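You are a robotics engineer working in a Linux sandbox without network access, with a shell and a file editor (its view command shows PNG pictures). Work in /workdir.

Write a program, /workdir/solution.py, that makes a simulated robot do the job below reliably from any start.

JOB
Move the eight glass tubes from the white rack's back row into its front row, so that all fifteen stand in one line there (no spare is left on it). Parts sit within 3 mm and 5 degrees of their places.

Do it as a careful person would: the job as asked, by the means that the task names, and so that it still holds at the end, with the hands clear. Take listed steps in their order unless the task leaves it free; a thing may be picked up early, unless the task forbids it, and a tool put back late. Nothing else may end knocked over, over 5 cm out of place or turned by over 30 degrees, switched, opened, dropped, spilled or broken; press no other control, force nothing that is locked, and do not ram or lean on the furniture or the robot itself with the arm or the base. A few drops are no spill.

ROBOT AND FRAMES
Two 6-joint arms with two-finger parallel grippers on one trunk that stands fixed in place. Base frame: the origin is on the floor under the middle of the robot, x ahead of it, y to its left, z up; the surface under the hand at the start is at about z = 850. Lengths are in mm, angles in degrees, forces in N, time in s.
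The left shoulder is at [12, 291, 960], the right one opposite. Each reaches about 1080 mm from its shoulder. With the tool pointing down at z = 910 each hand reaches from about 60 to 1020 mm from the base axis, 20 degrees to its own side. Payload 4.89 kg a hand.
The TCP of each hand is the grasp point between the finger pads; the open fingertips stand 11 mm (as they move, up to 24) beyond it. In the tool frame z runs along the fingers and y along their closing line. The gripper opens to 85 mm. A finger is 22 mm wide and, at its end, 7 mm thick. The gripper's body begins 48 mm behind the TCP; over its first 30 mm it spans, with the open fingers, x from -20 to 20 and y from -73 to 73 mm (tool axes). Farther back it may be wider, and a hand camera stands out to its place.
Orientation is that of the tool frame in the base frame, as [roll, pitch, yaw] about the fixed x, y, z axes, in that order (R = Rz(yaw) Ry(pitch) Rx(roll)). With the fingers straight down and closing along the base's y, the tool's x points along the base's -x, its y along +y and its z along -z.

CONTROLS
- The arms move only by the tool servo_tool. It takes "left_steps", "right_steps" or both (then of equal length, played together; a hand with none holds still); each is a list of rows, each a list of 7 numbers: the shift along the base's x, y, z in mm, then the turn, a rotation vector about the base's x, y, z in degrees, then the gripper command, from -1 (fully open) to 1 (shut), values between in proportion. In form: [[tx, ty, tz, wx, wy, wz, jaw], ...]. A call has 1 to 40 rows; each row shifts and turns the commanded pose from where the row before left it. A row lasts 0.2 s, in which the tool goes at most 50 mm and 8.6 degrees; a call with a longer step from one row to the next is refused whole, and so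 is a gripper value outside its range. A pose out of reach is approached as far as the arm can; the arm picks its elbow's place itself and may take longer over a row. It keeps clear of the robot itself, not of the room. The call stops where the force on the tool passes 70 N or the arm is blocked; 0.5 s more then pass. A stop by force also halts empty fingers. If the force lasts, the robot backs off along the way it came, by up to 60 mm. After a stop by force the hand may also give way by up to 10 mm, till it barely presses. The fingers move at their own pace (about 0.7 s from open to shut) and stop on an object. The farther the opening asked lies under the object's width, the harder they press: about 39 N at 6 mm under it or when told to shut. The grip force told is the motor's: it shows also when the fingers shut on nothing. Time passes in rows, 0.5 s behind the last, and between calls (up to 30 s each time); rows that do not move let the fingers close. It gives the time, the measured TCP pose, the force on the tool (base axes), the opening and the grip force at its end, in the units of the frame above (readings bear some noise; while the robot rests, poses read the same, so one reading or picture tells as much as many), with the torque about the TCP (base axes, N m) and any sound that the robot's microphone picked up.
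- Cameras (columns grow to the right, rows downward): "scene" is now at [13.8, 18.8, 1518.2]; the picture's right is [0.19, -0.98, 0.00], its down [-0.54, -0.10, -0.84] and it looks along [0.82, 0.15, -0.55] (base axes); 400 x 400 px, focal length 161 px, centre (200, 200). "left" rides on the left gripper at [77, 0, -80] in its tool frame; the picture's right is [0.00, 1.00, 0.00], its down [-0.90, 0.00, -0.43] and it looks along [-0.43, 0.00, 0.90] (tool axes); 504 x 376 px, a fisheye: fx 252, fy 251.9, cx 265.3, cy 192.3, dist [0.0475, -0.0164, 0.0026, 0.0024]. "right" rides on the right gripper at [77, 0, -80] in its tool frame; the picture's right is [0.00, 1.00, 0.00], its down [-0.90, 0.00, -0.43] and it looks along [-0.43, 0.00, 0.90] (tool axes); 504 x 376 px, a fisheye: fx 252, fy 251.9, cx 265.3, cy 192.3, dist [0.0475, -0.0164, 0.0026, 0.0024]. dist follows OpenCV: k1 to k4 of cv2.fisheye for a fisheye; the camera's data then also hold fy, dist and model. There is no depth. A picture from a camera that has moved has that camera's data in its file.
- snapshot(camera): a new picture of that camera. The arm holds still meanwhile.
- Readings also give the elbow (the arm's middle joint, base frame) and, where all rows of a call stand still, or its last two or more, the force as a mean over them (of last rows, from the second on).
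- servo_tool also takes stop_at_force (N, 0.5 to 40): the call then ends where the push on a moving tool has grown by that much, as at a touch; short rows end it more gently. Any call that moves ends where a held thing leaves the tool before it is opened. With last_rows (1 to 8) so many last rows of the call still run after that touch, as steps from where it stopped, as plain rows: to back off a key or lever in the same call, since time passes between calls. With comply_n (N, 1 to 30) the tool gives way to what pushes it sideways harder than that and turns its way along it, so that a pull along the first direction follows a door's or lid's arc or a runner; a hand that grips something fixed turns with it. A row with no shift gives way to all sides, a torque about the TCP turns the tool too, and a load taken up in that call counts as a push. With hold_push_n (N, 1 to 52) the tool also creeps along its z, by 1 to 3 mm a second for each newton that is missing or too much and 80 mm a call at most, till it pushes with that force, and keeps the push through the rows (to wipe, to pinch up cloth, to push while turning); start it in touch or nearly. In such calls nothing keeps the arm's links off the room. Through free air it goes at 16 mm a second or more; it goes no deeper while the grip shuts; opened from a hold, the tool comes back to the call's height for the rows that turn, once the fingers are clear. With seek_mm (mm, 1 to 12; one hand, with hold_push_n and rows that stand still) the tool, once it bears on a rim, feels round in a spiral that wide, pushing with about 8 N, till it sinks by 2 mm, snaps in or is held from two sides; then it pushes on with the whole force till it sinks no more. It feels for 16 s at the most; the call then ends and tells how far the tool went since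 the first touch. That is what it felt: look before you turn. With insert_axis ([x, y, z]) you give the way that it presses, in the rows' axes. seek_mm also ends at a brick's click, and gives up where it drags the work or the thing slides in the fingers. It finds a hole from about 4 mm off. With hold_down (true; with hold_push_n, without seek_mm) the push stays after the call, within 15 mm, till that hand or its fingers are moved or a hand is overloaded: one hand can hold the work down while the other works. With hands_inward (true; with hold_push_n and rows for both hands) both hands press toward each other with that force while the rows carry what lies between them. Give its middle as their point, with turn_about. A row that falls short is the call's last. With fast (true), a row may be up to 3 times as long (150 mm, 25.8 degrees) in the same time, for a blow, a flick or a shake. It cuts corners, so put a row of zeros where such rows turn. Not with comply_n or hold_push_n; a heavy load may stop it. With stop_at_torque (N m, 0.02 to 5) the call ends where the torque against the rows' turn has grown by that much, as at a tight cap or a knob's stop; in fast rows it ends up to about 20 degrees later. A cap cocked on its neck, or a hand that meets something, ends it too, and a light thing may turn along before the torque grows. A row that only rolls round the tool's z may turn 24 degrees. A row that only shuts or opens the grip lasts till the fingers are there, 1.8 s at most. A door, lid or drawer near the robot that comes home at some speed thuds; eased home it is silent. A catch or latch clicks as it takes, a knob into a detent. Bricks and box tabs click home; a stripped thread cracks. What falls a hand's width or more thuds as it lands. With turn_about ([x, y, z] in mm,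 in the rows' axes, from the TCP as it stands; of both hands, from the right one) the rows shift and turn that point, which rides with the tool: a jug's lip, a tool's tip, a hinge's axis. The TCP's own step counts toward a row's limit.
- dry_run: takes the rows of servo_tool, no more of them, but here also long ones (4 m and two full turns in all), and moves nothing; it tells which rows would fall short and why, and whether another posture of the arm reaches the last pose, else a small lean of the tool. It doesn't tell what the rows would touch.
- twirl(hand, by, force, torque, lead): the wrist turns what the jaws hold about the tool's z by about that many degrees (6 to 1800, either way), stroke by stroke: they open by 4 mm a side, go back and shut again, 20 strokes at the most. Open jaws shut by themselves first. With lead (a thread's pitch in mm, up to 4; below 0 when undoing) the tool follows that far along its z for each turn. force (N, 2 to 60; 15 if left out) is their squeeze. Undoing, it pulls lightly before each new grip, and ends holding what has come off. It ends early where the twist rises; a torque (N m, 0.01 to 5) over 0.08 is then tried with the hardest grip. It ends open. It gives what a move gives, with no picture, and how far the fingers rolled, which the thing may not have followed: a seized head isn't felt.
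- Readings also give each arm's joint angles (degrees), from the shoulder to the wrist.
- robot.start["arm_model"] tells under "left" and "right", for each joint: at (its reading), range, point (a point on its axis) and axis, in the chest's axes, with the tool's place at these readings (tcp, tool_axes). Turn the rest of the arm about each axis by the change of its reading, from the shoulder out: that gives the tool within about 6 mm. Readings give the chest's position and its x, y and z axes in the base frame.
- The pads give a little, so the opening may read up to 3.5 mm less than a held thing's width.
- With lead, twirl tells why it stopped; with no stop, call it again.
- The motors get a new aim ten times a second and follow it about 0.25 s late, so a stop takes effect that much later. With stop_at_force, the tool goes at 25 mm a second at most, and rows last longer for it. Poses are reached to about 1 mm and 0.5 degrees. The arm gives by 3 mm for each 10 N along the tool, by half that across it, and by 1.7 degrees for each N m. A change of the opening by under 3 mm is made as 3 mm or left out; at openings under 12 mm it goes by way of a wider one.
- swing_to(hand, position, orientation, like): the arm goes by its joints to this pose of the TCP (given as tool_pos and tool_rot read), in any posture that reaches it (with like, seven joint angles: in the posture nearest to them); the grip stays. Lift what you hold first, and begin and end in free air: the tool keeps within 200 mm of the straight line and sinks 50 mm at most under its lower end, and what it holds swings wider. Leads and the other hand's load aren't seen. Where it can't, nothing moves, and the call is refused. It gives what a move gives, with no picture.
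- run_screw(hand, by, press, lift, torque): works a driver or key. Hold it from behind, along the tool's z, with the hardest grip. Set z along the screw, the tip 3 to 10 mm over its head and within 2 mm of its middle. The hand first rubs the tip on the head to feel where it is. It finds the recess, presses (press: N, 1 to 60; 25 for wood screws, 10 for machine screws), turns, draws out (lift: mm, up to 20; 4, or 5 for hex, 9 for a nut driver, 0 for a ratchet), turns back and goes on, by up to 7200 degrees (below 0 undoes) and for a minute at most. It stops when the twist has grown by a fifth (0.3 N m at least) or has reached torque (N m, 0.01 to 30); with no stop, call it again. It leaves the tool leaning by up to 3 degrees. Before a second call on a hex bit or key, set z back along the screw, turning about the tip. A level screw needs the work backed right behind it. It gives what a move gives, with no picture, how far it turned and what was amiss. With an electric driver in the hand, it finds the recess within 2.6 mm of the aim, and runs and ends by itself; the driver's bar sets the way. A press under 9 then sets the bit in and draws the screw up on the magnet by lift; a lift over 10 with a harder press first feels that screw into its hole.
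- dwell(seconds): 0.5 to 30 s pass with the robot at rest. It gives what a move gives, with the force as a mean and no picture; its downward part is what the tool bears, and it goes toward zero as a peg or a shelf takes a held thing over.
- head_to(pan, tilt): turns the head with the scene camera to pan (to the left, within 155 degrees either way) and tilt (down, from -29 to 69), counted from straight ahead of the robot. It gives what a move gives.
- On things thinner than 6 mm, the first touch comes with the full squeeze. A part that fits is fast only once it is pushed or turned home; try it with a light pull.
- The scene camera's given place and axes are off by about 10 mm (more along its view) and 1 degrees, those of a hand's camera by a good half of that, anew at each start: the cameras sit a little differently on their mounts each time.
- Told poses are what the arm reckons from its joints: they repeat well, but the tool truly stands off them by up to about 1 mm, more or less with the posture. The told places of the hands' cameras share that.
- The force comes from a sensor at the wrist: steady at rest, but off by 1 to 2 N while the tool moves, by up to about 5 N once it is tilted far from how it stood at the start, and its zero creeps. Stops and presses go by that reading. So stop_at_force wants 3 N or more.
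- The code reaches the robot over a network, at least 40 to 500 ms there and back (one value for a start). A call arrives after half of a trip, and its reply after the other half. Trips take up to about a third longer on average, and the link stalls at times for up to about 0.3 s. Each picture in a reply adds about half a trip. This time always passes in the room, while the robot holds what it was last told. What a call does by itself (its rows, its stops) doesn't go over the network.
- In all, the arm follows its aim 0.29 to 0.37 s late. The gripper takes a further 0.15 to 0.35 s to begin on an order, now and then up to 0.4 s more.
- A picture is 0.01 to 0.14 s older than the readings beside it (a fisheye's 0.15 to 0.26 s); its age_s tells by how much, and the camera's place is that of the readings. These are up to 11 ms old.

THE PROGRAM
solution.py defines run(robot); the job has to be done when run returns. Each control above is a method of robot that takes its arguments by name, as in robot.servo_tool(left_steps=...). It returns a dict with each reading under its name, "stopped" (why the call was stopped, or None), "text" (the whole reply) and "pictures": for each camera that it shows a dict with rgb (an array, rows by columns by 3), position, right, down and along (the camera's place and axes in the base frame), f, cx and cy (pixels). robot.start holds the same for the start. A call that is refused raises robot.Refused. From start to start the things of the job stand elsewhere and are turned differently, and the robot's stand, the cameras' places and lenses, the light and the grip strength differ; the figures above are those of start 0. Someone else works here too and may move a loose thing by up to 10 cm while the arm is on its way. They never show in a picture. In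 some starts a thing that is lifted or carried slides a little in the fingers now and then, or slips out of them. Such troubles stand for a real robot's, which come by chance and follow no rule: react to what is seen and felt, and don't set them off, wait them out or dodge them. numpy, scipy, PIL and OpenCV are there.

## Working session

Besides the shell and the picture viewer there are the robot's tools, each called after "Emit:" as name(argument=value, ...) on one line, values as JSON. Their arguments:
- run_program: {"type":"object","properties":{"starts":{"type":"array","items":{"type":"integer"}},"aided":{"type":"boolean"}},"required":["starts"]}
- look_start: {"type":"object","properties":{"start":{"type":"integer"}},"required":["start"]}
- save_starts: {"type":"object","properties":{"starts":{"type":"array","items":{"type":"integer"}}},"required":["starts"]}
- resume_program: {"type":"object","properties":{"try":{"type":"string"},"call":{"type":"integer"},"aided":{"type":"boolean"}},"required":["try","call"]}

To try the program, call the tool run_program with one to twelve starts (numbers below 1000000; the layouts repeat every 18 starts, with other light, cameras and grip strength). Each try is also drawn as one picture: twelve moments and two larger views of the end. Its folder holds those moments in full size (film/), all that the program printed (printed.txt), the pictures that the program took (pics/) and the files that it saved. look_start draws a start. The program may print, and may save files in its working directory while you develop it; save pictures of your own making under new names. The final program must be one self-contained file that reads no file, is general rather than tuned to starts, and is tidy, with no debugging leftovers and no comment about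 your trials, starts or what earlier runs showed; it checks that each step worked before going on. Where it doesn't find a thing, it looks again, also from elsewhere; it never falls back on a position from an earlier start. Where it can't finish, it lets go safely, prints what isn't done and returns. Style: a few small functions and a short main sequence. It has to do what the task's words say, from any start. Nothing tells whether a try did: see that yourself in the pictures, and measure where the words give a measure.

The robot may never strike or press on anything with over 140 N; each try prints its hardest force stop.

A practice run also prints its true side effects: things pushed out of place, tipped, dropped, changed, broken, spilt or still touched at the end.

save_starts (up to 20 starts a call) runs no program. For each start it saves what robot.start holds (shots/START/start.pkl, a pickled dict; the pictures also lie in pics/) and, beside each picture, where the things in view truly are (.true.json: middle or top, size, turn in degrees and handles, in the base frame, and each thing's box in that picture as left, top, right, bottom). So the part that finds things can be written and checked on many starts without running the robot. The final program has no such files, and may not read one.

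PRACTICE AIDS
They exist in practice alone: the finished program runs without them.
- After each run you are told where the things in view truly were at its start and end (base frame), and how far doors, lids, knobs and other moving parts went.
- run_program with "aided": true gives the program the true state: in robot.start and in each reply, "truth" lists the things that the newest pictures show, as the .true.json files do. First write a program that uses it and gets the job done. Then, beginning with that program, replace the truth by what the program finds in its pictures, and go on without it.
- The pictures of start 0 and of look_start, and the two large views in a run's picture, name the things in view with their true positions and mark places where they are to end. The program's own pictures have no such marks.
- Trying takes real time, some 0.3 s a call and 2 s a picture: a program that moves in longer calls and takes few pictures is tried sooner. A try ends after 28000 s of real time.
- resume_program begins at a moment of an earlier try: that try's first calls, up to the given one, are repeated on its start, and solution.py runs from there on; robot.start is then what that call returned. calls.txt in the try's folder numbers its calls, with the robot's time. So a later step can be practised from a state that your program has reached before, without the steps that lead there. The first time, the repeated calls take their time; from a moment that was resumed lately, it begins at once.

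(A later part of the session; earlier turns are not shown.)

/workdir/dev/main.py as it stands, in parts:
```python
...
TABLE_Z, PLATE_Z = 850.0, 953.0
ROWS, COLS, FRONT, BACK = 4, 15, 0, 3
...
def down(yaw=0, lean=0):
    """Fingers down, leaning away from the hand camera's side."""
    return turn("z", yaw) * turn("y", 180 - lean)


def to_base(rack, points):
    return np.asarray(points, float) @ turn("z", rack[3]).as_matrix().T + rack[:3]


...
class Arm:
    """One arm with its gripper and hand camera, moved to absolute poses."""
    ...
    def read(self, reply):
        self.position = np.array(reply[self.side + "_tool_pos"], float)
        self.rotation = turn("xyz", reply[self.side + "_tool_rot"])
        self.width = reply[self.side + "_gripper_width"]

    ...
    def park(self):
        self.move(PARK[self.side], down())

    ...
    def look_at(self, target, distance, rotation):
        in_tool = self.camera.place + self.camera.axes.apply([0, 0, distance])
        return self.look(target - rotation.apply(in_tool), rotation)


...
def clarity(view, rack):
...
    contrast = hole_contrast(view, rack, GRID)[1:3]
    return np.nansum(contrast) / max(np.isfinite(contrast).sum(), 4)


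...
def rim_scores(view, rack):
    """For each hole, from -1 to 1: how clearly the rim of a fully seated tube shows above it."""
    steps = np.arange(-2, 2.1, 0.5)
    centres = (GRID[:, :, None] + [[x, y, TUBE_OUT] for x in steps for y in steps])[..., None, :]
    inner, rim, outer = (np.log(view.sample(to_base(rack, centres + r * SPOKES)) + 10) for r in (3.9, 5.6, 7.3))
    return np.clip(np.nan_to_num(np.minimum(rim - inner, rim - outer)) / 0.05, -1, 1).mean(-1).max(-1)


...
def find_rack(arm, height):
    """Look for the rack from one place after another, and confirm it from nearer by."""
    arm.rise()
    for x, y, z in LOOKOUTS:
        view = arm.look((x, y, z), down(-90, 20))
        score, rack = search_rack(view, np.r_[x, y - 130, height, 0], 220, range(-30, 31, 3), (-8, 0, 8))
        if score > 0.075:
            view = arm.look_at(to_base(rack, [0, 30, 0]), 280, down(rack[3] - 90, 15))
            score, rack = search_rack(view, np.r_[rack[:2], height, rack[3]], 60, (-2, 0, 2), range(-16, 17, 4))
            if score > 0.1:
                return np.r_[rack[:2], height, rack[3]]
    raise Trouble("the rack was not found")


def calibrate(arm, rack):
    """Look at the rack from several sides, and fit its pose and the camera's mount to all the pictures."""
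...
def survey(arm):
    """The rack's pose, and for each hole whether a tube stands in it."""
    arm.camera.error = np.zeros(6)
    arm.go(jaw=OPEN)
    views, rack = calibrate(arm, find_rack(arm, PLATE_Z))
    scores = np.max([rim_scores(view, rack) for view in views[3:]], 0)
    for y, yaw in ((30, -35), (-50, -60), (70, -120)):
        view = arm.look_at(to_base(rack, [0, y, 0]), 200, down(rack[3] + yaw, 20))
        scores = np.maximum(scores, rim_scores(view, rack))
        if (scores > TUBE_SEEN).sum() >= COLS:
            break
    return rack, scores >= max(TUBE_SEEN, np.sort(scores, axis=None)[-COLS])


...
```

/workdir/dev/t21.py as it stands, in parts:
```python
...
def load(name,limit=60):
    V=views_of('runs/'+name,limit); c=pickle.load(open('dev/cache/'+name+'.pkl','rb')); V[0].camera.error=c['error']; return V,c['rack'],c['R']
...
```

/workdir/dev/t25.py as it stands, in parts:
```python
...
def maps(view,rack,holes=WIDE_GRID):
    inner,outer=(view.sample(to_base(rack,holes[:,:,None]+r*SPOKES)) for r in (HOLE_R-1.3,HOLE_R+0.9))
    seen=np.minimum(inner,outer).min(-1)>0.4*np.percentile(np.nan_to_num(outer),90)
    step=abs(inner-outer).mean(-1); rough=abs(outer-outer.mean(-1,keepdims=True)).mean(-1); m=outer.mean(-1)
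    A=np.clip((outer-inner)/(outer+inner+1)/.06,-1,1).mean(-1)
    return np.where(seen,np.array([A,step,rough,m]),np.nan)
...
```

```bash
cd /workdir && cat > dev/light.py <<'EOF'
import pickle,numpy as np,json,cv2,glob,os,sys
np.set_printoptions(precision=2,suppress=True,linewidth=220)
def feats(d):
    j=json.load(open(d+'/pics/000_scene.json')); g=cv2.imread(d+'/pics/000_scene.png').astype(float).mean(2)
    R=np.array([j[k] for k in('right','down','along')]); p=np.array(j['position'])
    def at(P,q=50):
        c=(np.array(P,float)-p)@R.T; u=np.clip((c[:,:2]/c[:,2:]*j['f']+[j['cx'],j['cy']]).round().astype(int),0,399); return np.log(np.percentile(g[u[:,1],u[:,0]],q)+1)
    G=lambda xs,ys,zs:[[x,y,z] for x in xs for y in ys for z in zs]
    table=at(G(np.linspace(650,1000,20),np.linspace(-450,200,30),[850]))
    f=[at(G([1400],np.linspace(-900,-100,20),np.linspace(1150,1500,10))),at(G([1400],np.linspace(-900,-100,20),np.linspace(1600,1900,10))),
       at(G(np.linspace(300,600,10),np.linspace(-500,0,20),[0])),at(G(np.linspace(700,900,10),np.linspace(-500,0,20),[0])),
       at(G(np.linspace(600,900,60),np.linspace(-250,250,100),[930]),97)]
    return np.r_[np.array(f)-table,table,1]
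D=pickle.load(open('dev/cache/maps.pkl','rb'))
y=np.array([np.nanmean(v[2][0][0][2:4,6:-6])+np.nanmean(v[3][0][0][2:4,6:-6]) for v in D.values()])/2
X=np.array([feats('runs/'+n) for n in D])
print('corr',np.array([np.corrcoef(X[:,k],y)[0,1] for k in range(X.shape[1]-1)]))
fit=lambda X,y:np.linalg.solve(X.T@X+np.diag([.01]*(X.shape[1]-1)+[0]),X.T@y)
loo=np.array([X[i]@fit(np.delete(X,i,0),np.delete(y,i)) for i in range(len(y))]); o=y.argsort()[:9]
print('loo corr %.2f'%np.corrcoef(loo,y)[0,1],y[o],loo[o],'median',np.median(loo))
w=fit(X,y); r=sorted((round(float(feats(d)@w),2),int(os.path.basename(d))) for d in glob.glob('shots/*') if int(os.path.basename(d))>1000); print(r[:14],r[-3:],len(r))
EOF
python3 dev/light.py
```

```text
corr [-0.74 -0.44 -0.   -0.22 -0.67  0.11]
loo corr 0.71 [0.44 0.56 0.62 0.63 0.65 0.65 0.67 0.69 0.74] [0.61 0.66 0.74 0.67 0.77 0.77 0.6  0.87 0.75] median 0.8364208371326429
[] [] 0
```

Emit:
save_starts(starts=[20000,20001,20002,20003,20004,20005,20006,20007,20008,20009,20010,20011,20012,20013,20014,20015,20016,20017,20018,20019])

```text
shots/20000: start.pkl, pics/000_scene.true.json, pics/000_right.true.json, pics/000_left.true.json
shots/20001: start.pkl, pics/000_scene.true.json, pics/000_right.true.json, pics/000_left.true.json
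shots/20002: start.pkl, pics/000_scene.true.json, pics/000_right.true.json, pics/000_left.true.json
shots/20003: start.pkl, pics/000_scene.true.json, pics/000_right.true.json, pics/000_left.true.json
shots/20004: start.pkl, pics/000_scene.true.json, pics/000_right.true.json, pics/000_left.true.json
shots/20005: start.pkl, pics/000_scene.true.json, pics/000_right.true.json, pics/000_left.true.json
shots/20006: start.pkl, pics/000_scene.true.json, pics/000_right.true.json, pics/000_left.true.json
shots/20007: start.pkl, pics/000_scene.true.json, pics/000_right.true.json, pics/000_left.true.json
shots/20008: start.pkl, pics/000_scene.true.json, pics/000_right.true.json, pics/000_left.true.json
shots/20009: start.pkl, pics/000_scene.true.json, pics/000_right.true.json, pics/000_left.true.json
shots/20010: start.pkl, pics/000_scene.true.json, pics/000_right.true.json, pics/000_left.true.json
shots/20011: start.pkl, pics/000_scene.true.json, pics/000_right.true.json, pics/000_left.true.json
shots/20012: start.pkl, pics/000_scene.true.json, pics/000_right.true.json, pics/000_left.true.json
shots/20013: start.pkl, pics/000_scene.true.json, pics/000_right.true.json, pics/000_left.true.json
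shots/20014: start.pkl, pics/000_scene.true.json, pics/000_right.true.json, pics/000_left.true.json
shots/20015: start.pkl, pics/000_scene.true.json, pics/000_right.true.json, pics/000_left.true.json
shots/20016: start.pkl, pics/000_scene.true.json, pics/000_right.true.json, pics/000_left.true.json
shots/20017: start.pkl, pics/000_scene.true.json, pics/000_right.true.json, pics/000_left.true.json
shots/20018: start.pkl, pics/000_scene.true.json, pics/000_right.true.json, pics/000_left.true.json
shots/20019: start.pkl, pics/000_scene.true.json, pics/000_right.true.json, pics/000_left.true.json
```

Emit:
save_starts(starts=[20020,20021,20022,20023,20024,20025,20026,20027,20028,20029,20030,20031,20032,20033,20034,20035,20036,20037,20038,20039])

```text
shots/20020: start.pkl, pics/000_scene.true.json, pics/000_right.true.json, pics/000_left.true.json
shots/20021: start.pkl, pics/000_scene.true.json, pics/000_right.true.json, pics/000_left.true.json
shots/20022: start.pkl, pics/000_scene.true.json, pics/000_right.true.json, pics/000_left.true.json
shots/20023: start.pkl, pics/000_scene.true.json, pics/000_right.true.json, pics/000_left.true.json
shots/20024: start.pkl, pics/000_scene.true.json, pics/000_right.true.json, pics/000_left.true.json
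shots/20025: start.pkl, pics/000_scene.true.json, pics/000_right.true.json, pics/000_left.true.json
shots/20026: start.pkl, pics/000_scene.true.json, pics/000_right.true.json, pics/000_left.true.json
shots/20027: start.pkl, pics/000_scene.true.json, pics/000_right.true.json, pics/000_left.true.json
shots/20028: start.pkl, pics/000_scene.true.json, pics/000_right.true.json, pics/000_left.true.json
shots/20029: start.pkl, pics/000_scene.true.json, pics/000_right.true.json, pics/000_left.true.json
shots/20030: start.pkl, pics/000_scene.true.json, pics/000_right.true.json, pics/000_left.true.json
shots/20031: start.pkl, pics/000_scene.true.json, pics/000_right.true.json, pics/000_left.true.json
shots/20032: start.pkl, pics/000_scene.true.json, pics/000_right.true.json, pics/000_left.true.json
shots/20033: start.pkl, pics/000_scene.true.json, pics/000_right.true.json, pics/000_left.true.json
shots/20034: start.pkl, pics/000_scene.true.json, pics/000_right.true.json, pics/000_left.true.json
shots/20035: start.pkl, pics/000_scene.true.json, pics/000_right.true.json, pics/000_left.true.json
shots/20036: start.pkl, pics/000_scene.true.json, pics/000_right.true.json, pics/000_left.true.json
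shots/20037: start.pkl, pics/000_scene.true.json, pics/000_right.true.json, pics/000_left.true.json
shots/20038: start.pkl, pics/000_scene.true.json, pics/000_right.true.json, pics/000_left.true.json
shots/20039: start.pkl, pics/000_scene.true.json, pics/000_right.true.json, pics/000_left.true.json
```

Emit:
save_starts(starts=[20040,20041,20042,20043,20044,20045,20046,20047,20048,20049,20050,20051,20052,20053,20054,20055,20056,20057,20058,20059])

```text
shots/20040: start.pkl, pics/000_scene.true.json, pics/000_right.true.json, pics/000_left.true.json
shots/20041: start.pkl, pics/000_scene.true.json, pics/000_right.true.json, pics/000_left.true.json
shots/20042: start.pkl, pics/000_scene.true.json, pics/000_right.true.json, pics/000_left.true.json
shots/20043: start.pkl, pics/000_scene.true.json, pics/000_right.true.json, pics/000_left.true.json
shots/20044: start.pkl, pics/000_scene.true.json, pics/000_right.true.json, pics/000_left.true.json
shots/20045: start.pkl, pics/000_scene.true.json, pics/000_right.true.json, pics/000_left.true.json
shots/20046: start.pkl, pics/000_scene.true.json, pics/000_right.true.json, pics/000_left.true.json
shots/20047: start.pkl, pics/000_scene.true.json, pics/000_right.true.json, pics/000_left.true.json
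shots/20048: start.pkl, pics/000_scene.true.json, pics/000_right.true.json, pics/000_left.true.json
shots/20049: start.pkl, pics/000_scene.true.json, pics/000_right.true.json, pics/000_left.true.json
shots/20050: start.pkl, pics/000_scene.true.json, pics/000_right.true.json, pics/000_left.true.json
shots/20051: start.pkl, pics/000_scene.true.json, pics/000_right.true.json, pics/000_left.true.json
shots/20052: start.pkl, pics/000_scene.true.json, pics/000_right.true.json, pics/000_left.true.json
shots/20053: start.pkl, pics/000_scene.true.json, pics/000_right.true.json, pics/000_left.true.json
shots/20054: start.pkl, pics/000_scene.true.json, pics/000_right.true.json, pics/000_left.true.json
shots/20055: start.pkl, pics/000_scene.true.json, pics/000_right.true.json, pics/000_left.true.json
shots/20056: start.pkl, pics/000_scene.true.json, pics/000_right.true.json, pics/000_left.true.json
shots/20057: start.pkl, pics/000_scene.true.json, pics/000_right.true.json, pics/000_left.true.json
shots/20058: start.pkl, pics/000_scene.true.json, pics/000_right.true.json, pics/000_left.true.json
shots/20059: start.pkl, pics/000_scene.true.json, pics/000_right.true.json, pics/000_left.true.json
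```

Emit:
save_starts(starts=[20060,20061,20062,20063,20064,20065,20066,20067,20068,20069,20070,20071,20072,20073,20074,20075,20076,20077,20078,20079])

```text
shots/20060: start.pkl, pics/000_scene.true.json, pics/000_right.true.json, pics/000_left.true.json
shots/20061: start.pkl, pics/000_scene.true.json, pics/000_right.true.json, pics/000_left.true.json
shots/20062: start.pkl, pics/000_scene.true.json, pics/000_right.true.json, pics/000_left.true.json
shots/20063: start.pkl, pics/000_scene.true.json, pics/000_right.true.json, pics/000_left.true.json
shots/20064: start.pkl, pics/000_scene.true.json, pics/000_right.true.json, pics/000_left.true.json
shots/20065: start.pkl, pics/000_scene.true.json, pics/000_right.true.json, pics/000_left.true.json
shots/20066: start.pkl, pics/000_scene.true.json, pics/000_right.true.json, pics/000_left.true.json
shots/20067: start.pkl, pics/000_scene.true.json, pics/000_right.true.json, pics/000_left.true.json
shots/20068: start.pkl, pics/000_scene.true.json, pics/000_right.true.json, pics/000_left.true.json
shots/20069: start.pkl, pics/000_scene.true.json, pics/000_right.true.json, pics/000_left.true.json
shots/20070: start.pkl, pics/000_scene.true.json, pics/000_right.true.json, pics/000_left.true.json
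shots/20071: start.pkl, pics/000_scene.true.json, pics/000_right.true.json, pics/000_left.true.json
shots/20072: start.pkl, pics/000_scene.true.json, pics/000_right.true.json, pics/000_left.true.json
shots/20073: start.pkl, pics/000_scene.true.json, pics/000_right.true.json, pics/000_left.true.json
shots/20074: start.pkl, pics/000_scene.true.json, pics/000_right.true.json, pics/000_left.true.json
shots/20075: start.pkl, pics/000_scene.true.json, pics/000_right.true.json, pics/000_left.true.json
shots/20076: start.pkl, pics/000_scene.true.json, pics/000_right.true.json, pics/000_left.true.json
shots/20077: start.pkl, pics/000_scene.true.json, pics/000_right.true.json, pics/000_left.true.json
shots/20078: start.pkl, pics/000_scene.true.json, pics/000_right.true.json, pics/000_left.true.json
shots/20079: start.pkl, pics/000_scene.true.json, pics/000_right.true.json, pics/000_left.true.json
```

Emit:
save_starts(starts=[20080,20081,20082,20083,20084,20085,20086,20087,20088,20089,20090,20091,20092,20093,20094,20095,20096,20097,20098,20099])

```text
shots/20080: start.pkl, pics/000_scene.true.json, pics/000_right.true.json, pics/000_left.true.json
shots/20081: start.pkl, pics/000_scene.true.json, pics/000_right.true.json, pics/000_left.true.json
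shots/20082: start.pkl, pics/000_scene.true.json, pics/000_right.true.json, pics/000_left.true.json
shots/20083: start.pkl, pics/000_scene.true.json, pics/000_right.true.json, pics/000_left.true.json
shots/20084: start.pkl, pics/000_scene.true.json, pics/000_right.true.json, pics/000_left.true.json
shots/20085: start.pkl, pics/000_scene.true.json, pics/000_right.true.json, pics/000_left.true.json
shots/20086: start.pkl, pics/000_scene.true.json, pics/000_right.true.json, pics/000_left.true.json
shots/20087: start.pkl, pics/000_scene.true.json, pics/000_right.true.json, pics/000_left.true.json
shots/20088: start.pkl, pics/000_scene.true.json, pics/000_right.true.json, pics/000_left.true.json
shots/20089: start.pkl, pics/000_scene.true.json, pics/000_right.true.json, pics/000_left.true.json
shots/20090: start.pkl, pics/000_scene.true.json, pics/000_right.true.json, pics/000_left.true.json
shots/20091: start.pkl, pics/000_scene.true.json, pics/000_right.true.json, pics/000_left.true.json
shots/20092: start.pkl, pics/000_scene.true.json, pics/000_right.true.json, pics/000_left.true.json
shots/20093: start.pkl, pics/000_scene.true.json, pics/000_right.true.json, pics/000_left.true.json
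shots/20094: start.pkl, pics/000_scene.true.json, pics/000_right.true.json, pics/000_left.true.json
shots/20095: start.pkl, pics/000_scene.true.json, pics/000_right.true.json, pics/000_left.true.json
shots/20096: start.pkl, pics/000_scene.true.json, pics/000_right.true.json, pics/000_left.true.json
shots/20097: start.pkl, pics/000_scene.true.json, pics/000_right.true.json, pics/000_left.true.json
shots/20098: start.pkl, pics/000_scene.true.json, pics/000_right.true.json, pics/000_left.true.json
shots/20099: start.pkl, pics/000_scene.true.json, pics/000_right.true.json, pics/000_left.true.json
```

Emit:
save_starts(starts=[20100,20101,20102,20103,20104,20105,20106,20107,20108,20109,20110,20111,20112,20113,20114,20115,20116,20117,20118,20119])

```text
shots/20100: start.pkl, pics/000_scene.true.json, pics/000_right.true.json, pics/000_left.true.json
shots/20101: start.pkl, pics/000_scene.true.json, pics/000_right.true.json, pics/000_left.true.json
shots/20102: start.pkl, pics/000_scene.true.json, pics/000_right.true.json, pics/000_left.true.json
shots/20103: start.pkl, pics/000_scene.true.json, pics/000_right.true.json, pics/000_left.true.json
shots/20104: start.pkl, pics/000_scene.true.json, pics/000_right.true.json, pics/000_left.true.json
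shots/20105: start.pkl, pics/000_scene.true.json, pics/000_right.true.json, pics/000_left.true.json
shots/20106: start.pkl, pics/000_scene.true.json, pics/000_right.true.json, pics/000_left.true.json
shots/20107: start.pkl, pics/000_scene.true.json, pics/000_right.true.json, pics/000_left.true.json
shots/20108: start.pkl, pics/000_scene.true.json, pics/000_right.true.json, pics/000_left.true.json
shots/20109: start.pkl, pics/000_scene.true.json, pics/000_right.true.json, pics/000_left.true.json
shots/20110: start.pkl, pics/000_scene.true.json, pics/000_right.true.json, pics/000_left.true.json
shots/20111: start.pkl, pics/000_scene.true.json, pics/000_right.true.json, pics/000_left.true.json
shots/20112: start.pkl, pics/000_scene.true.json, pics/000_right.true.json, pics/000_left.true.json
shots/20113: start.pkl, pics/000_scene.true.json, pics/000_right.true.json, pics/000_left.true.json
shots/20114: start.pkl, pics/000_scene.true.json, pics/000_right.true.json, pics/000_left.true.json
shots/20115: start.pkl, pics/000_scene.true.json, pics/000_right.true.json, pics/000_left.true.json
shots/20116: start.pkl, pics/000_scene.true.json, pics/000_right.true.json, pics/000_left.true.json
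shots/20117: start.pkl, pics/000_scene.true.json, pics/000_right.true.json, pics/000_left.true.json
shots/20118: start.pkl, pics/000_scene.true.json, pics/000_right.true.json, pics/000_left.true.json
shots/20119: start.pkl, pics/000_scene.true.json, pics/000_right.true.json, pics/000_left.true.json
```

```bash
cd /workdir && python3 dev/light.py | tail -1
```

```text
[(0.56, 20094), (0.59, 20037), (0.61, 20086), (0.62, 20033), (0.63, 20018), (0.63, 20072), (0.64, 20043), (0.66, 20050), (0.68, 20082), (0.68, 20090), (0.68, 20113), (0.69, 20011), (0.71, 20027), (0.71, 20041)] [(0.93, 20016), (0.93, 20107), (0.95, 20112)] 120
```

```bash
cd /workdir && cat > dev/surv.py <<'EOF'

import pickle
CAND = [(25, -80, 190, 90, -35), (-20, -80, 170, 90, -35), (25, 110, 190, 90, -35), (0, 30, 200, -35, 20), (0, -50, 200, -60, 20), (0, 70, 200, -120, 20), (-10, -60, 170, -90, 20)]
def run(robot):
    Arm(robot, "right").park()
    arm = Arm(robot, "left")
    views, rack = calibrate(arm, find_rack(arm, PLATE_Z))
    ok = []
    for x, y, d, yaw, lean in CAND:
        try:
            views.append(arm.look_at(to_base(rack, [x, y, 0]), d, down(rack[3] + yaw, lean))); ok.append(1)
        except Trouble:
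            views.append(views[0]); ok.append(0)
    pickle.dump(dict(s=np.array([rim_scores(v, rack) for v in views]), c=[clarity(v, rack) for v in views], ok=ok, z=[v.position[2] for v in views], rack=rack), open('surv.pkl', 'wb'))
EOF
sed -i 's/if score > 0.075:/if score > 0.065:/; s/if score > 0.1:/if score > 0.085:/' dev/main.py; cat dev/main.py dev/surv.py > solution.py
```

```text
(no output)
```

Emit:
run_program(starts=[9015,201,200,7210,5420,20094,20037,20086], aided=true)

```text
start 9015: the program ran to its end; ended at 54 s after 38 calls; force stops 0; side effects: none; picture: runs/028_start9015/film.png
truly, at the start (base frame, mm): glass test tube middle [847.0, 57.0, 937.0], turned -90.0 degrees; glass test tube middle [847.0, 41.0, 937.0], turned -90.0 degrees; glass test tube middle [847.0, 26.0, 937.0], turned -90.0 degrees; glass test tube middle [847.0, 11.0, 937.0], turned -90.0 degrees; glass test tube middle [847.0, -4.0, 937.0], turned -90.0 degrees; glass test tube middle [847.0, -20.0, 937.0], turned -90.0 degrees; glass test tube middle [782.0, -80.0, 937.0], turned -90.0 degrees; glass test tube middle [782.0, -95.0, 937.0], turned -90.0 degrees; glass test tube middle [782.0, -111.0, 937.0], turned -90.0 degrees; glass test tube middle [782.0, -126.0, 937.0], turned -90.0 degrees; glass test tube middle [782.0, -141.0, 937.0], turned -90.0 degrees; glass test tube middle [783.0, -156.0, 937.0], turned -90.0 degrees; glass test tube middle [802.0, 460.0, 905.0], turned -94.0 degrees; glass test tube middle [798.0, 408.0, 905.0], turned -94.0 degrees; blank tube middle [769.0, 359.0, 905.0], turned -94.0 degrees; tube stopper middle [775.0, 437.0, 957.0], turned -94.0 degrees
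truly, at the end (base frame, mm): glass test tube middle [847.0, 57.0, 937.0], turned -90.0 degrees; glass test tube middle [847.0, 41.0, 937.0], turned -90.0 degrees; glass test tube middle [847.0, 26.0, 937.0], turned -90.0 degrees; glass test tube middle [847.0, 11.0, 937.0], turned -90.0 degrees; glass test tube middle [847.0, -4.0, 937.0], turned -90.0 degrees; glass test tube middle [847.0, -20.0, 937.0], turned -90.0 degrees; glass test tube middle [847.0, -35.0, 937.0], turned -90.0 degrees; glass test tube middle [847.0, -50.0, 937.0], turned -90.0 degrees; glass test tube middle [782.0, -65.0, 937.0], turned -90.0 degrees; glass test tube middle [782.0, -80.0, 937.0], turned -90.0 degrees; glass test tube middle [782.0, -95.0, 937.0], turned -90.0 degrees; glass test tube middle [782.0, -111.0, 937.0], turned -90.0 degrees; glass test tube middle [782.0, -126.0, 937.0], turned -90.0 degrees; glass test tube middle [782.0, -141.0, 937.0], turned -90.0 degrees; glass test tube middle [783.0, -156.0, 937.0], turned -90.0 degrees; glass test tube middle [802.0, 460.0, 905.0], turned -94.0 degrees

start 201: the program ran to its end; ended at 55 s after 38 calls; force stops 0; side effects: none; picture: runs/028_start201/film.png
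truly, at the start (base frame, mm): glass test tube middle [747.0, 106.0, 937.0], turned -90.0 degrees; glass test tube middle [747.0, 91.0, 937.0], turned -90.0 degrees; glass test tube middle [747.0, 76.0, 937.0], turned -90.0 degrees; glass test tube middle [747.0, 61.0, 937.0], turned -90.0 degrees; glass test tube middle [747.0, 46.0, 937.0], turned -90.0 degrees; glass test tube middle [747.0, 30.0, 937.0], turned -90.0 degrees; glass test tube middle [682.0, -15.0, 937.0], turned -90.0 degrees; glass test tube middle [682.0, -31.0, 937.0], turned -90.0 degrees; glass test tube middle [682.0, -46.0, 937.0], turned -90.0 degrees; glass test tube middle [682.0, -61.0, 937.0], turned -90.0 degrees; glass test tube middle [682.0, -76.0, 937.0], turned -90.0 degrees; glass test tube middle [682.0, -92.0, 937.0], turned -90.0 degrees; glass test tube middle [682.0, -106.0, 937.0], turned -90.0 degrees; glass test tube middle [783.0, 528.0, 905.0], turned -92.0 degrees; glass test tube middle [781.0, 476.0, 905.0], turned -92.0 degrees; white test tube rack middle [714.0, 9.0, 908.0], turned -90.0 degrees
truly, at the end (base frame, mm): glass test tube middle [747.0, 106.0, 937.0], turned -90.0 degrees; glass test tube middle [747.0, 91.0, 937.0], turned -90.0 degrees; glass test tube middle [747.0, 76.0, 937.0], turned -90.0 degrees; glass test tube middle [747.0, 61.0, 937.0], turned -90.0 degrees; glass test tube middle [747.0, 46.0, 937.0], turned -90.0 degrees; glass test tube middle [747.0, 30.0, 937.0], turned -90.0 degrees; glass test tube middle [747.0, 15.0, 937.0], turned -90.0 degrees; glass test tube middle [747.0, 0.0, 937.0], turned -90.0 degrees; glass test tube middle [682.0, -15.0, 937.0], turned -90.0 degrees; glass test tube middle [682.0, -31.0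, 937.0], turned -90.0 degrees; glass test tube middle [682.0, -46.0, 937.0], turned -90.0 degrees; glass test tube middle [682.0, -61.0, 937.0], turned -90.0 degrees; glass test tube middle [682.0, -76.0, 937.0], turned -90.0 degrees; glass test tube middle [682.0, -92.0, 937.0], turned -90.0 degrees; glass test tube middle [682.0, -106.0, 937.0], turned -90.0 degrees; glass test tube middle [783.0, 528.0, 905.0], turned -92.0 degrees

start 200: the program ran to its end; ended at 59 s after 38 calls; force stops 0; side effects: none; picture: runs/028_start200/film.png
truly, at the start (base frame, mm): glass test tube middle [847.0, 6.0, 937.0], turned -90.0 degrees; glass test tube middle [847.0, -9.0, 937.0], turned -90.0 degrees; glass test tube middle [847.0, -24.0, 937.0], turned -90.0 degrees; glass test tube middle [847.0, -39.0, 937.0], turned -90.0 degrees; glass test tube middle [782.0, -115.0, 937.0], turned -90.0 degrees; glass test tube middle [782.0, -131.0, 937.0], turned -90.0 degrees; glass test tube middle [782.0, -146.0, 937.0], turned -90.0 degrees; glass test tube middle [782.0, -161.0, 937.0], turned -90.0 degrees; glass test tube middle [782.0, -176.0, 937.0], turned -90.0 degrees; glass test tube middle [782.0, -192.0, 937.0], turned -90.0 degrees; glass test tube middle [782.0, -206.0, 937.0], turned -90.0 degrees; glass test tube middle [846.0, 368.0, 905.0], turned -64.0 degrees; tube stopper middle [812.0, 381.0, 957.0], turned -64.0 degrees; tube stopper middle [801.0, 405.0, 957.0], turned -64.0 degrees; tube stopper middle [789.0, 428.0, 957.0], turned -64.0 degrees; blank tube middle [846.0, 311.0, 905.0], turned -64.0 degrees
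truly, at the end (base frame, mm): glass test tube middle [847.0, 6.0, 937.0], turned -90.0 degrees; glass test tube middle [847.0, -9.0, 937.0], turned -90.0 degrees; glass test tube middle [847.0, -24.0, 937.0], turned -90.0 degrees; glass test tube middle [847.0, -39.0, 937.0], turned -90.0 degrees; glass test tube middle [847.0, -54.0, 937.0], turned -90.0 degrees; glass test tube middle [847.0, -70.0, 937.0], turned -90.0 degrees; glass test tube middle [847.0, -85.0, 937.0], turned -90.0 degrees; glass test tube middle [847.0, -100.0, 937.0], turned -90.0 degrees; glass test tube middle [782.0, -115.0, 937.0], turned -90.0 degrees; glass test tube middle [782.0, -131.0, 937.0], turned -90.0 degrees; glass test tube middle [782.0, -146.0, 937.0], turned -90.0 degrees; glass test tube middle [782.0, -161.0, 937.0], turned -90.0 degrees; glass test tube middle [782.0, -176.0, 937.0], turned -90.0 degrees; glass test tube middle [782.0, -192.0, 937.0], turned -90.0 degrees; glass test tube middle [782.0, -206.0, 937.0], turned -90.0 degrees; glass test tube middle [823.0, 415.0, 905.0], turned -64.0 degrees

start 7210: the program ran to its end; ended at 70 s after 38 calls; force stops 0; side effects: none; picture: runs/028_start7210/film.png
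truly, at the start (base frame, mm): glass test tube middle [847.0, 156.0, 937.0], turned -90.0 degrees; glass test tube middle [847.0, 141.0, 937.0], turned -90.0 degrees; glass test tube middle [847.0, 126.0, 937.0], turned -90.0 degrees; glass test tube middle [847.0, 111.0, 937.0], turned -90.0 degrees; glass test tube middle [847.0, 96.0, 937.0], turned -90.0 degrees; glass test tube middle [847.0, 80.0, 937.0], turned -90.0 degrees; glass test tube middle [782.0, -26.0, 937.0], turned -90.0 degrees; glass test tube middle [782.0, -42.0, 937.0], turned -90.0 degrees; glass test tube middle [783.0, -56.0, 937.0], turned -90.0 degrees; glass test tube middle [875.0, 523.0, 905.0], turned -106.0 degrees; glass test tube middle [861.0, 473.0, 905.0], turned -106.0 degrees
truly, at the end (base frame, mm): glass test tube middle [847.0, 156.0, 937.0], turned -90.0 degrees; glass test tube middle [847.0, 141.0, 937.0], turned -90.0 degrees; glass test tube middle [847.0, 126.0, 937.0], turned -90.0 degrees; glass test tube middle [847.0, 111.0, 937.0], turned -90.0 degrees; glass test tube middle [847.0, 96.0, 937.0], turned -90.0 degrees; glass test tube middle [847.0, 80.0, 937.0], turned -90.0 degrees; glass test tube middle [847.0, 65.0, 937.0], turned -90.0 degrees; glass test tube middle [847.0, 50.0, 937.0], turned -90.0 degrees; glass test tube middle [782.0, 35.0, 937.0], turned -90.0 degrees; glass test tube middle [782.0, 19.0, 937.0], turned -90.0 degrees; glass test tube middle [782.0, 4.0, 937.0], turned -90.0 degrees; glass test tube middle [782.0, -11.0, 937.0], turned -90.0 degrees; glass test tube middle [782.0, -26.0, 937.0], turned -90.0 degrees; glass test tube middle [782.0, -42.0, 937.0], turned -90.0 degrees; glass test tube middle [783.0, -56.0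, 937.0], turned -90.0 degrees; glass test tube middle [875.0, 523.0, 905.0], turned -106.0 degrees

start 5420: the program ran to its end; ended at 61 s after 38 calls; force stops 0; side effects: none; picture: runs/028_start5420/film.png
truly, at the start (base frame, mm): glass test tube middle [847.0, 7.0, 937.0], turned -90.0 degrees; glass test tube middle [847.0, -9.0, 937.0], turned -90.0 degrees; glass test tube middle [847.0, -24.0, 937.0], turned -90.0 degrees; glass test tube middle [847.0, -39.0, 937.0], turned -90.0 degrees; glass test tube middle [847.0, -54.0, 937.0], turned -90.0 degrees; glass test tube middle [847.0, -70.0, 937.0], turned -90.0 degrees; glass test tube middle [847.0, -85.0, 937.0], turned -90.0 degrees; glass test tube middle [847.0, -100.0, 937.0], turned -90.0 degrees; glass test tube middle [782.0, -115.0, 937.0], turned -90.0 degrees; glass test tube middle [782.0, -130.0, 937.0], turned -90.0 degrees; glass test tube middle [782.0, -145.0, 937.0], turned -90.0 degrees; glass test tube middle [782.0, -161.0, 937.0], turned -90.0 degrees; glass test tube middle [782.0, -176.0, 937.0], turned -90.0 degrees; glass test tube middle [782.0, -191.0, 937.0], turned -90.0 degrees; glass test tube middle [783.0, -206.0, 937.0], turned -90.0 degrees; glass test tube middle [846.0, 368.0, 905.0], turned -64.0 degrees
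truly, at the end (base frame, mm): glass test tube middle [847.0, 7.0, 937.0], turned -90.0 degrees; glass test tube middle [847.0, -9.0, 937.0], turned -90.0 degrees; glass test tube middle [847.0, -24.0, 937.0], turned -90.0 degrees; glass test tube middle [847.0, -39.0, 937.0], turned -90.0 degrees; glass test tube middle [847.0, -54.0, 937.0], turned -90.0 degrees; glass test tube middle [847.0, -70.0, 937.0], turned -90.0 degrees; glass test tube middle [847.0, -85.0, 937.0], turned -90.0 degrees; glass test tube middle [847.0, -100.0, 937.0], turned -90.0 degrees; glass test tube middle [782.0, -115.0, 937.0], turned -90.0 degrees; glass test tube middle [782.0, -130.0, 937.0], turned -90.0 degrees; glass test tube middle [782.0, -145.0, 937.0], turned -90.0 degrees; glass test tube middle [782.0, -161.0, 937.0], turned -90.0 degrees; glass test tube middle [782.0, -176.0, 937.0], turned -90.0 degrees; glass test tube middle [782.0, -191.0, 937.0], turned -90.0 degrees; glass test tube middle [783.0, -206.0, 937.0], turned -90.0 degrees; glass test tube middle [823.0, 415.0, 905.0], turned -64.0 degrees

start 20094: the program ran to its end; ended at 54 s after 38 calls; force stops 0; side effects: none; picture: runs/028_start20094/film.png
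truly, at the start (base frame, mm): glass test tube middle [747.0, 107.0, 937.0], turned -90.0 degrees; glass test tube middle [747.0, 91.0, 937.0], turned -90.0 degrees; glass test tube middle [747.0, 76.0, 937.0], turned -90.0 degrees; glass test tube middle [747.0, 61.0, 937.0], turned -90.0 degrees; glass test tube middle [747.0, 46.0, 937.0], turned -90.0 degrees; glass test tube middle [747.0, 30.0, 937.0], turned -90.0 degrees; glass test tube middle [747.0, 15.0, 937.0], turned -90.0 degrees; glass test tube middle [747.0, 0.0, 937.0], turned -90.0 degrees; glass test tube middle [682.0, -15.0, 937.0], turned -90.0 degrees; glass test tube middle [682.0, -30.0, 937.0], turned -90.0 degrees; glass test tube middle [682.0, -45.0, 937.0], turned -90.0 degrees; glass test tube middle [682.0, -61.0, 937.0], turned -90.0 degrees; glass test tube middle [682.0, -76.0, 937.0], turned -90.0 degrees; glass test tube middle [682.0, -91.0, 937.0], turned -90.0 degrees; glass test tube middle [683.0, -106.0, 937.0], turned -90.0 degrees; glass test tube middle [765.0, 498.0, 905.0], turned -114.0 degrees
truly, at the end (base frame, mm): glass test tube middle [747.0, 107.0, 937.0], turned -90.0 degrees; glass test tube middle [747.0, 91.0, 937.0], turned -90.0 degrees; glass test tube middle [747.0, 76.0, 937.0], turned -90.0 degrees; glass test tube middle [747.0, 61.0, 937.0], turned -90.0 degrees; glass test tube middle [747.0, 46.0, 937.0], turned -90.0 degrees; glass test tube middle [747.0, 30.0, 937.0], turned -90.0 degrees; glass test tube middle [747.0, 15.0, 937.0], turned -90.0 degrees; glass test tube middle [747.0, 0.0, 937.0], turned -90.0 degrees; glass test tube middle [682.0, -15.0, 937.0], turned -90.0 degrees; glass test tube middle [682.0, -30.0, 937.0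], turned -90.0 degrees; glass test tube middle [682.0, -45.0, 937.0], turned -90.0 degrees; glass test tube middle [682.0, -61.0, 937.0], turned -90.0 degrees; glass test tube middle [682.0, -76.0, 937.0], turned -90.0 degrees; glass test tube middle [682.0, -91.0, 937.0], turned -90.0 degrees; glass test tube middle [683.0, -106.0, 937.0], turned -90.0 degrees; glass test tube middle [765.0, 498.0, 905.0], turned -114.0 degrees

start 20037: the program ran to its end; ended at 54 s after 38 calls; force stops 0; side effects: none; picture: runs/028_start20037/film.png
truly, at the start (base frame, mm): glass test tube middle [747.0, 106.0, 937.0], turned -90.0 degrees; glass test tube middle [747.0, 91.0, 937.0], turned -90.0 degrees; glass test tube middle [747.0, 76.0, 937.0], turned -90.0 degrees; glass test tube middle [747.0, 61.0, 937.0], turned -90.0 degrees; glass test tube middle [747.0, 46.0, 937.0], turned -90.0 degrees; glass test tube middle [747.0, 30.0, 937.0], turned -90.0 degrees; glass test tube middle [747.0, 15.0, 937.0], turned -90.0 degrees; glass test tube middle [747.0, 0.0, 937.0], turned -90.0 degrees; glass test tube middle [682.0, -15.0, 937.0], turned -90.0 degrees; glass test tube middle [682.0, -31.0, 937.0], turned -90.0 degrees; glass test tube middle [682.0, -46.0, 937.0], turned -90.0 degrees; glass test tube middle [682.0, -61.0, 937.0], turned -90.0 degrees; glass test tube middle [682.0, -76.0, 937.0], turned -90.0 degrees; glass test tube middle [682.0, -92.0, 937.0], turned -90.0 degrees; glass test tube middle [682.0, -106.0, 937.0], turned -90.0 degrees; glass test tube middle [783.0, 528.0, 905.0], turned -92.0 degrees
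truly, at the end (base frame, mm): glass test tube middle [747.0, 106.0, 937.0], turned -90.0 degrees; glass test tube middle [747.0, 91.0, 937.0], turned -90.0 degrees; glass test tube middle [747.0, 76.0, 937.0], turned -90.0 degrees; glass test tube middle [747.0, 61.0, 937.0], turned -90.0 degrees; glass test tube middle [747.0, 46.0, 937.0], turned -90.0 degrees; glass test tube middle [747.0, 30.0, 937.0], turned -90.0 degrees; glass test tube middle [747.0, 15.0, 937.0], turned -90.0 degrees; glass test tube middle [747.0, 0.0, 937.0], turned -90.0 degrees; glass test tube middle [682.0, -15.0, 937.0], turned -90.0 degrees; glass test tube middle [682.0, -31.0, 937.0], turned -90.0 degrees; glass test tube middle [682.0, -46.0, 937.0], turned -90.0 degrees; glass test tube middle [682.0, -61.0, 937.0], turned -90.0 degrees; glass test tube middle [682.0, -76.0, 937.0], turned -90.0 degrees; glass test tube middle [682.0, -92.0, 937.0], turned -90.0 degrees; glass test tube middle [682.0, -106.0, 937.0], turned -90.0 degrees; glass test tube middle [783.0, 528.0, 905.0], turned -92.0 degrees

start 20086: the program ran to its end; ended at 64 s after 38 calls; force stops 0; side effects: none; picture: runs/028_start20086/film.png
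truly, at the start (base frame, mm): glass test tube middle [797.0, 106.0, 937.0], turned -90.0 degrees; glass test tube middle [797.0, 91.0, 937.0], turned -90.0 degrees; glass test tube middle [797.0, 76.0, 937.0], turned -90.0 degrees; glass test tube middle [732.0, -15.0, 937.0], turned -90.0 degrees; glass test tube middle [732.0, -31.0, 937.0], turned -90.0 degrees; glass test tube middle [732.0, -46.0, 937.0], turned -90.0 degrees; glass test tube middle [732.0, -61.0, 937.0], turned -90.0 degrees; glass test tube middle [732.0, -76.0, 937.0], turned -90.0 degrees; glass test tube middle [732.0, -92.0, 937.0], turned -90.0 degrees; glass test tube middle [732.0, -106.0, 937.0], turned -90.0 degrees; glass test tube middle [783.0, 484.0, 905.0], turned -98.0 degrees; glass test tube middle [776.0, 433.0, 905.0], turned -98.0 degrees; blank tube middle [744.0, 385.0, 905.0], turned -98.0 degrees; tube stopper middle [755.0, 463.0, 957.0], turned -98.0 degrees; sample tube middle [751.0, 436.0, 905.0], turned -98.0 degrees; tube stopper middle [758.0, 489.0, 957.0], turned -98.0 degrees
truly, at the end (base frame, mm): glass test tube middle [797.0, 106.0, 937.0], turned -90.0 degrees; glass test tube middle [797.0, 91.0, 937.0], turned -90.0 degrees; glass test tube middle [797.0, 76.0, 937.0], turned -90.0 degrees; glass test tube middle [797.0, 61.0, 937.0], turned -90.0 degrees; glass test tube middle [797.0, 46.0, 937.0], turned -90.0 degrees; glass test tube middle [797.0, 30.0, 937.0], turned -90.0 degrees; glass test tube middle [797.0, 15.0, 937.0], turned -90.0 degrees; glass test tube middle [797.0, 0.0, 937.0], turned -90.0 degrees; glass test tube middle [732.0, -15.0, 937.0], turned -90.0 degrees; glass test tube middle [732.0, -31.0, 937.0], turned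 -90.0 degrees; glass test tube middle [732.0, -46.0, 937.0], turned -90.0 degrees; glass test tube middle [732.0, -61.0, 937.0], turned -90.0 degrees; glass test tube middle [732.0, -76.0, 937.0], turned -90.0 degrees; glass test tube middle [732.0, -92.0, 937.0], turned -90.0 degrees; glass test tube middle [732.0, -106.0, 937.0], turned -90.0 degrees; glass test tube middle [783.0, 484.0, 905.0], turned -98.0 degrees
```

```bash
cd /workdir && cp dev/main.py solution.py && cat > dev/t30.py <<'EOF'
import pickle,glob,itertools,numpy as np
np.set_printoptions(precision=2,suppress=True,linewidth=220)
D={f[9:-9]:pickle.load(open(f,'rb')) for f in sorted(glob.glob('runs/022_*/surv.pkl'))}
t=np.zeros((4,15),bool); t[0,8:]=1; t[3,:8]=1
for k,d in D.items(): print(k,'clar',np.array(d['c'][:6]),'ok',sum(d['ok']),'col14',d['s'][3:,0,14],'empty',np.array([s[~t].max() for s in d['s'][3:]]))
print('z',np.min([d['z'] for d in D.values()],0))
res=[]
for n in (1,2,3):
  for extra in itertools.combinations(range(6,13),n):
    for k in (1,2,3):
        r=np.array([[(s:=np.sort(d['s'][[3,4,5,*extra]],0)[-k:].mean(0))[t].min(),s[~t].max()] for d in D.values()])
        res.append((round(r[:,0].min()-r[:,1].max(),2),extra,k,round(r[:,0].min(),2),round(r[:,1].max(),2),round((r[:,0]-r[:,1]).min(),2)))
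for n in (1,2,3):
    for r in sorted([r for r in res if len(r[1])==n],reverse=True)[:4]: print(*r)
print([r for r in res if r[1]==(9,10,11)])
EOF
python3 dev/t30.py | sed 's/np.float[0-9]*//g'
```

```text
Traceback (most recent call last):
  File "/workdir/dev/t30.py", line 6, in <module>
    print('z',np.min([d['z'] for d in D.values()],0))
              ~~~~~~^^^^^^^^^^^^^^^^^^^^^^^^^^^^^^^^
ValueError: zero-size array to reduction operation minimum which has no identity
```

```bash
cd /workdir && sed -i 's/022_/028_/' dev/t30.py && python3 dev/t30.py | sed 's/np.float[0-9]*//g'
```

```text
start200 clar [0.39 0.26 0.44 0.5  0.64 0.66] ok 7 col14 [0.48 0.68 0.53 0.58 0.5  0.   0.6  0.8  0.03 0.65] empty [0.24 0.02 0.13 0.17 0.24 0.26 0.16 0.2  0.2  0.48]
start20037 clar [0.51 0.35 0.55 0.59 0.7  0.71] ok 7 col14 [0.58 0.67 0.72 0.58 0.36 0.   0.76 0.83 0.3  0.74] empty [0.09 0.08 0.11 0.13 0.19 0.03 0.05 0.29 0.11 0.31]
start20086 clar [0.42 0.3  0.5  0.55 0.65 0.67] ok 7 col14 [0.48 0.74 0.6  0.59 0.39 0.   0.7  0.84 0.07 0.72] empty [0.29 0.12 0.17 0.09 0.21 0.08 0.07 0.38 0.13 0.45]
start20094 clar [0.31 0.18 0.46 0.5  0.56 0.59] ok 7 col14 [ 0.37  0.51  0.34  0.46  0.54  0.    0.13  0.76 -0.02  0.67] empty [0.05 0.04 0.19 0.07 0.27 0.07 0.12 0.17 0.11 0.27]
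start201 clar [0.26 0.12 0.37 0.38 0.51 0.55] ok 7 col14 [-0.03  0.61  0.26  0.39  0.18  0.    0.13  0.65 -0.22  0.6 ] empty [-0.    0.08  0.14  0.1   0.15  0.09  0.    0.28  0.01  0.29]
start5420 clar [0.53 0.46 0.62 0.64 0.67 0.67] ok 7 col14 [ 0.36  0.62  0.25  0.76  0.66  0.   -0.05  0.82  0.    0.73] empty [0.12 0.09 0.14 0.15 0.19 0.09 0.15 0.14 0.21 0.04]
start7210 clar [0.46 0.39 0.45 0.55 0.55 0.59] ok 7 col14 [-0.02  0.58  0.    0.47  0.14  0.    0.21  0.56 -0.18  0.63] empty [ 0.03  0.02  0.12  0.1   0.18  0.08 -0.    0.11  0.02  0.04]
start9015 clar [0.31 0.22 0.44 0.43 0.55 0.61] ok 7 col14 [0.43 0.43 0.4  0.76 0.62 0.   0.22 0.79 0.06 0.66] empty [0.34 0.11 0.28 0.17 0.51 0.2  0.13 0.36 0.34 0.51]
z [1051.3 1020.6 1040.2 1026.5 1029.4 1029.9 1030.2 1010.9 1030.3 1043.7 1044.2 1044.2 1023.4]
0.31 (10,) 2 0.53 0.22 0.41
0.23 (10,) 3 0.36 0.13 0.37
0.21 (12,) 2 0.5 0.28 0.32
0.2 (10,) 1 0.58 0.38 0.37
0.34 (7, 10) 2 0.55 0.22 0.42
0.33 (6, 10) 3 0.49 0.15 0.45
0.32 (6, 10) 2 0.53 0.22 0.41
0.31 (10, 12) 3 0.51 0.2 0.48
0.35 (6, 7, 10) 3 0.51 0.15 0.47
0.34 (7, 9, 10) 2 0.55 0.22 0.42
0.34 (6, 9, 12) 3 0.52 0.17 0.46
0.33 (6, 10, 11) 3 0.49 0.15 0.42
[((0.2), (9, 10, 11), 1, (0.58), (0.38), (0.37)), ((0.31), (9, 10, 11), 2, (0.53), (0.22), (0.39)), ((0.23), (9, 10, 11), 3, (0.36), (0.13), (0.29))]
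```

```bash
cd /workdir && python3 - <<'EOF'
s=open('dev/main.py').read()
def rep(a,b):
    global s
    assert s.count(a)==1,a
    s=s.replace(a,b)
rep('''    scores = np.max([rim_scores(view, rack) for view in views[3:]], 0)
    for y, yaw in ((30, -35), (-50, -60), (70, -120)):
        view = arm.look_at(to_base(rack, [0, y, 0]), 200, down(rack[3] + yaw, 20))
        scores = np.maximum(scores, rim_scores(view, rack))
        if (scores > TUBE_SEEN).sum() >= COLS:
            break
''','''    for y, yaw in ((30, -35), (-50, -60), (70, -120)):
        views.append(arm.look_at(to_base(rack, [0, y, 0]), 200, down(rack[3] + yaw, 20)))
    scores = np.sort([rim_scores(view, rack) for view in views[3:]], 0)[-2:].mean(0)  # each hole's two best views
''')
open('dev/main.py','w').write(s)
EOF
cp dev/main.py solution.py; awk 'length>120{print FILENAME": "FNR": "length}' solution.py; diff dev/main_v3.py solution.py | grep '^>' | cut -c1-130; md5sum solution.py
```

```text
> RACK_SEEN, TUBE_SEEN = 0.06, 0.3  # least clarity of the holes, least score of a tube's rim
> NUDGES = [0.6 * np.sqrt(k) * np.array([np.sin(2.4 * k), np.cos(2.4 * k), 0]) for k in (0, *range(2, 25))]  # a spiral
>         rows = [(np.r_[shift, swing] / count).tolist() + [self.jaw]] * count + [[0] * 6 + [self.jaw]] * rest
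>         in_tool = self.camera.place + self.camera.axes.apply([0, 0, distance])
>         return self.look(target - rotation.apply(in_tool), rotation)
>     """For each hole, from -1 to 1: how clearly it stands out from an even plate; nan where it is hidden."""
>     step, uneven = abs(outer - inner).mean(-1), abs(outer - outer.mean(-1, keepdims=True)).mean(-1)
>     return np.where(seen, (step - uneven - 1) / (step + uneven + 2), np.nan)
>     """The mean contrast of the two middle rows of holes: 0 or less where the rack is not at this pose."""
>         return np.nansum(strip[..., 1:-1]) + ends * np.nansum(steps) - doubt * any(shift)
>         if score > 0.065:
>             if score > 0.085:
>         if clarity(view, rack) < -RACK_SEEN or np.mean([clarity(v, rack) for v in views]) < RACK_SEEN:
>         views.append(arm.look_at(to_base(rack, [0, y, 0]), 200, down(rack[3] + yaw, 20)))
>     scores = np.sort([rim_scores(view, rack) for view in views[3:]], 0)[-2:].mean(0)  # each hole's two best views
>         gap = arm.lower(grip.pose(rack, GRID[hole] + nudge / 2, 0.5)[0])
9c43929783e2b6912829cd4a38ada150  solution.py
```

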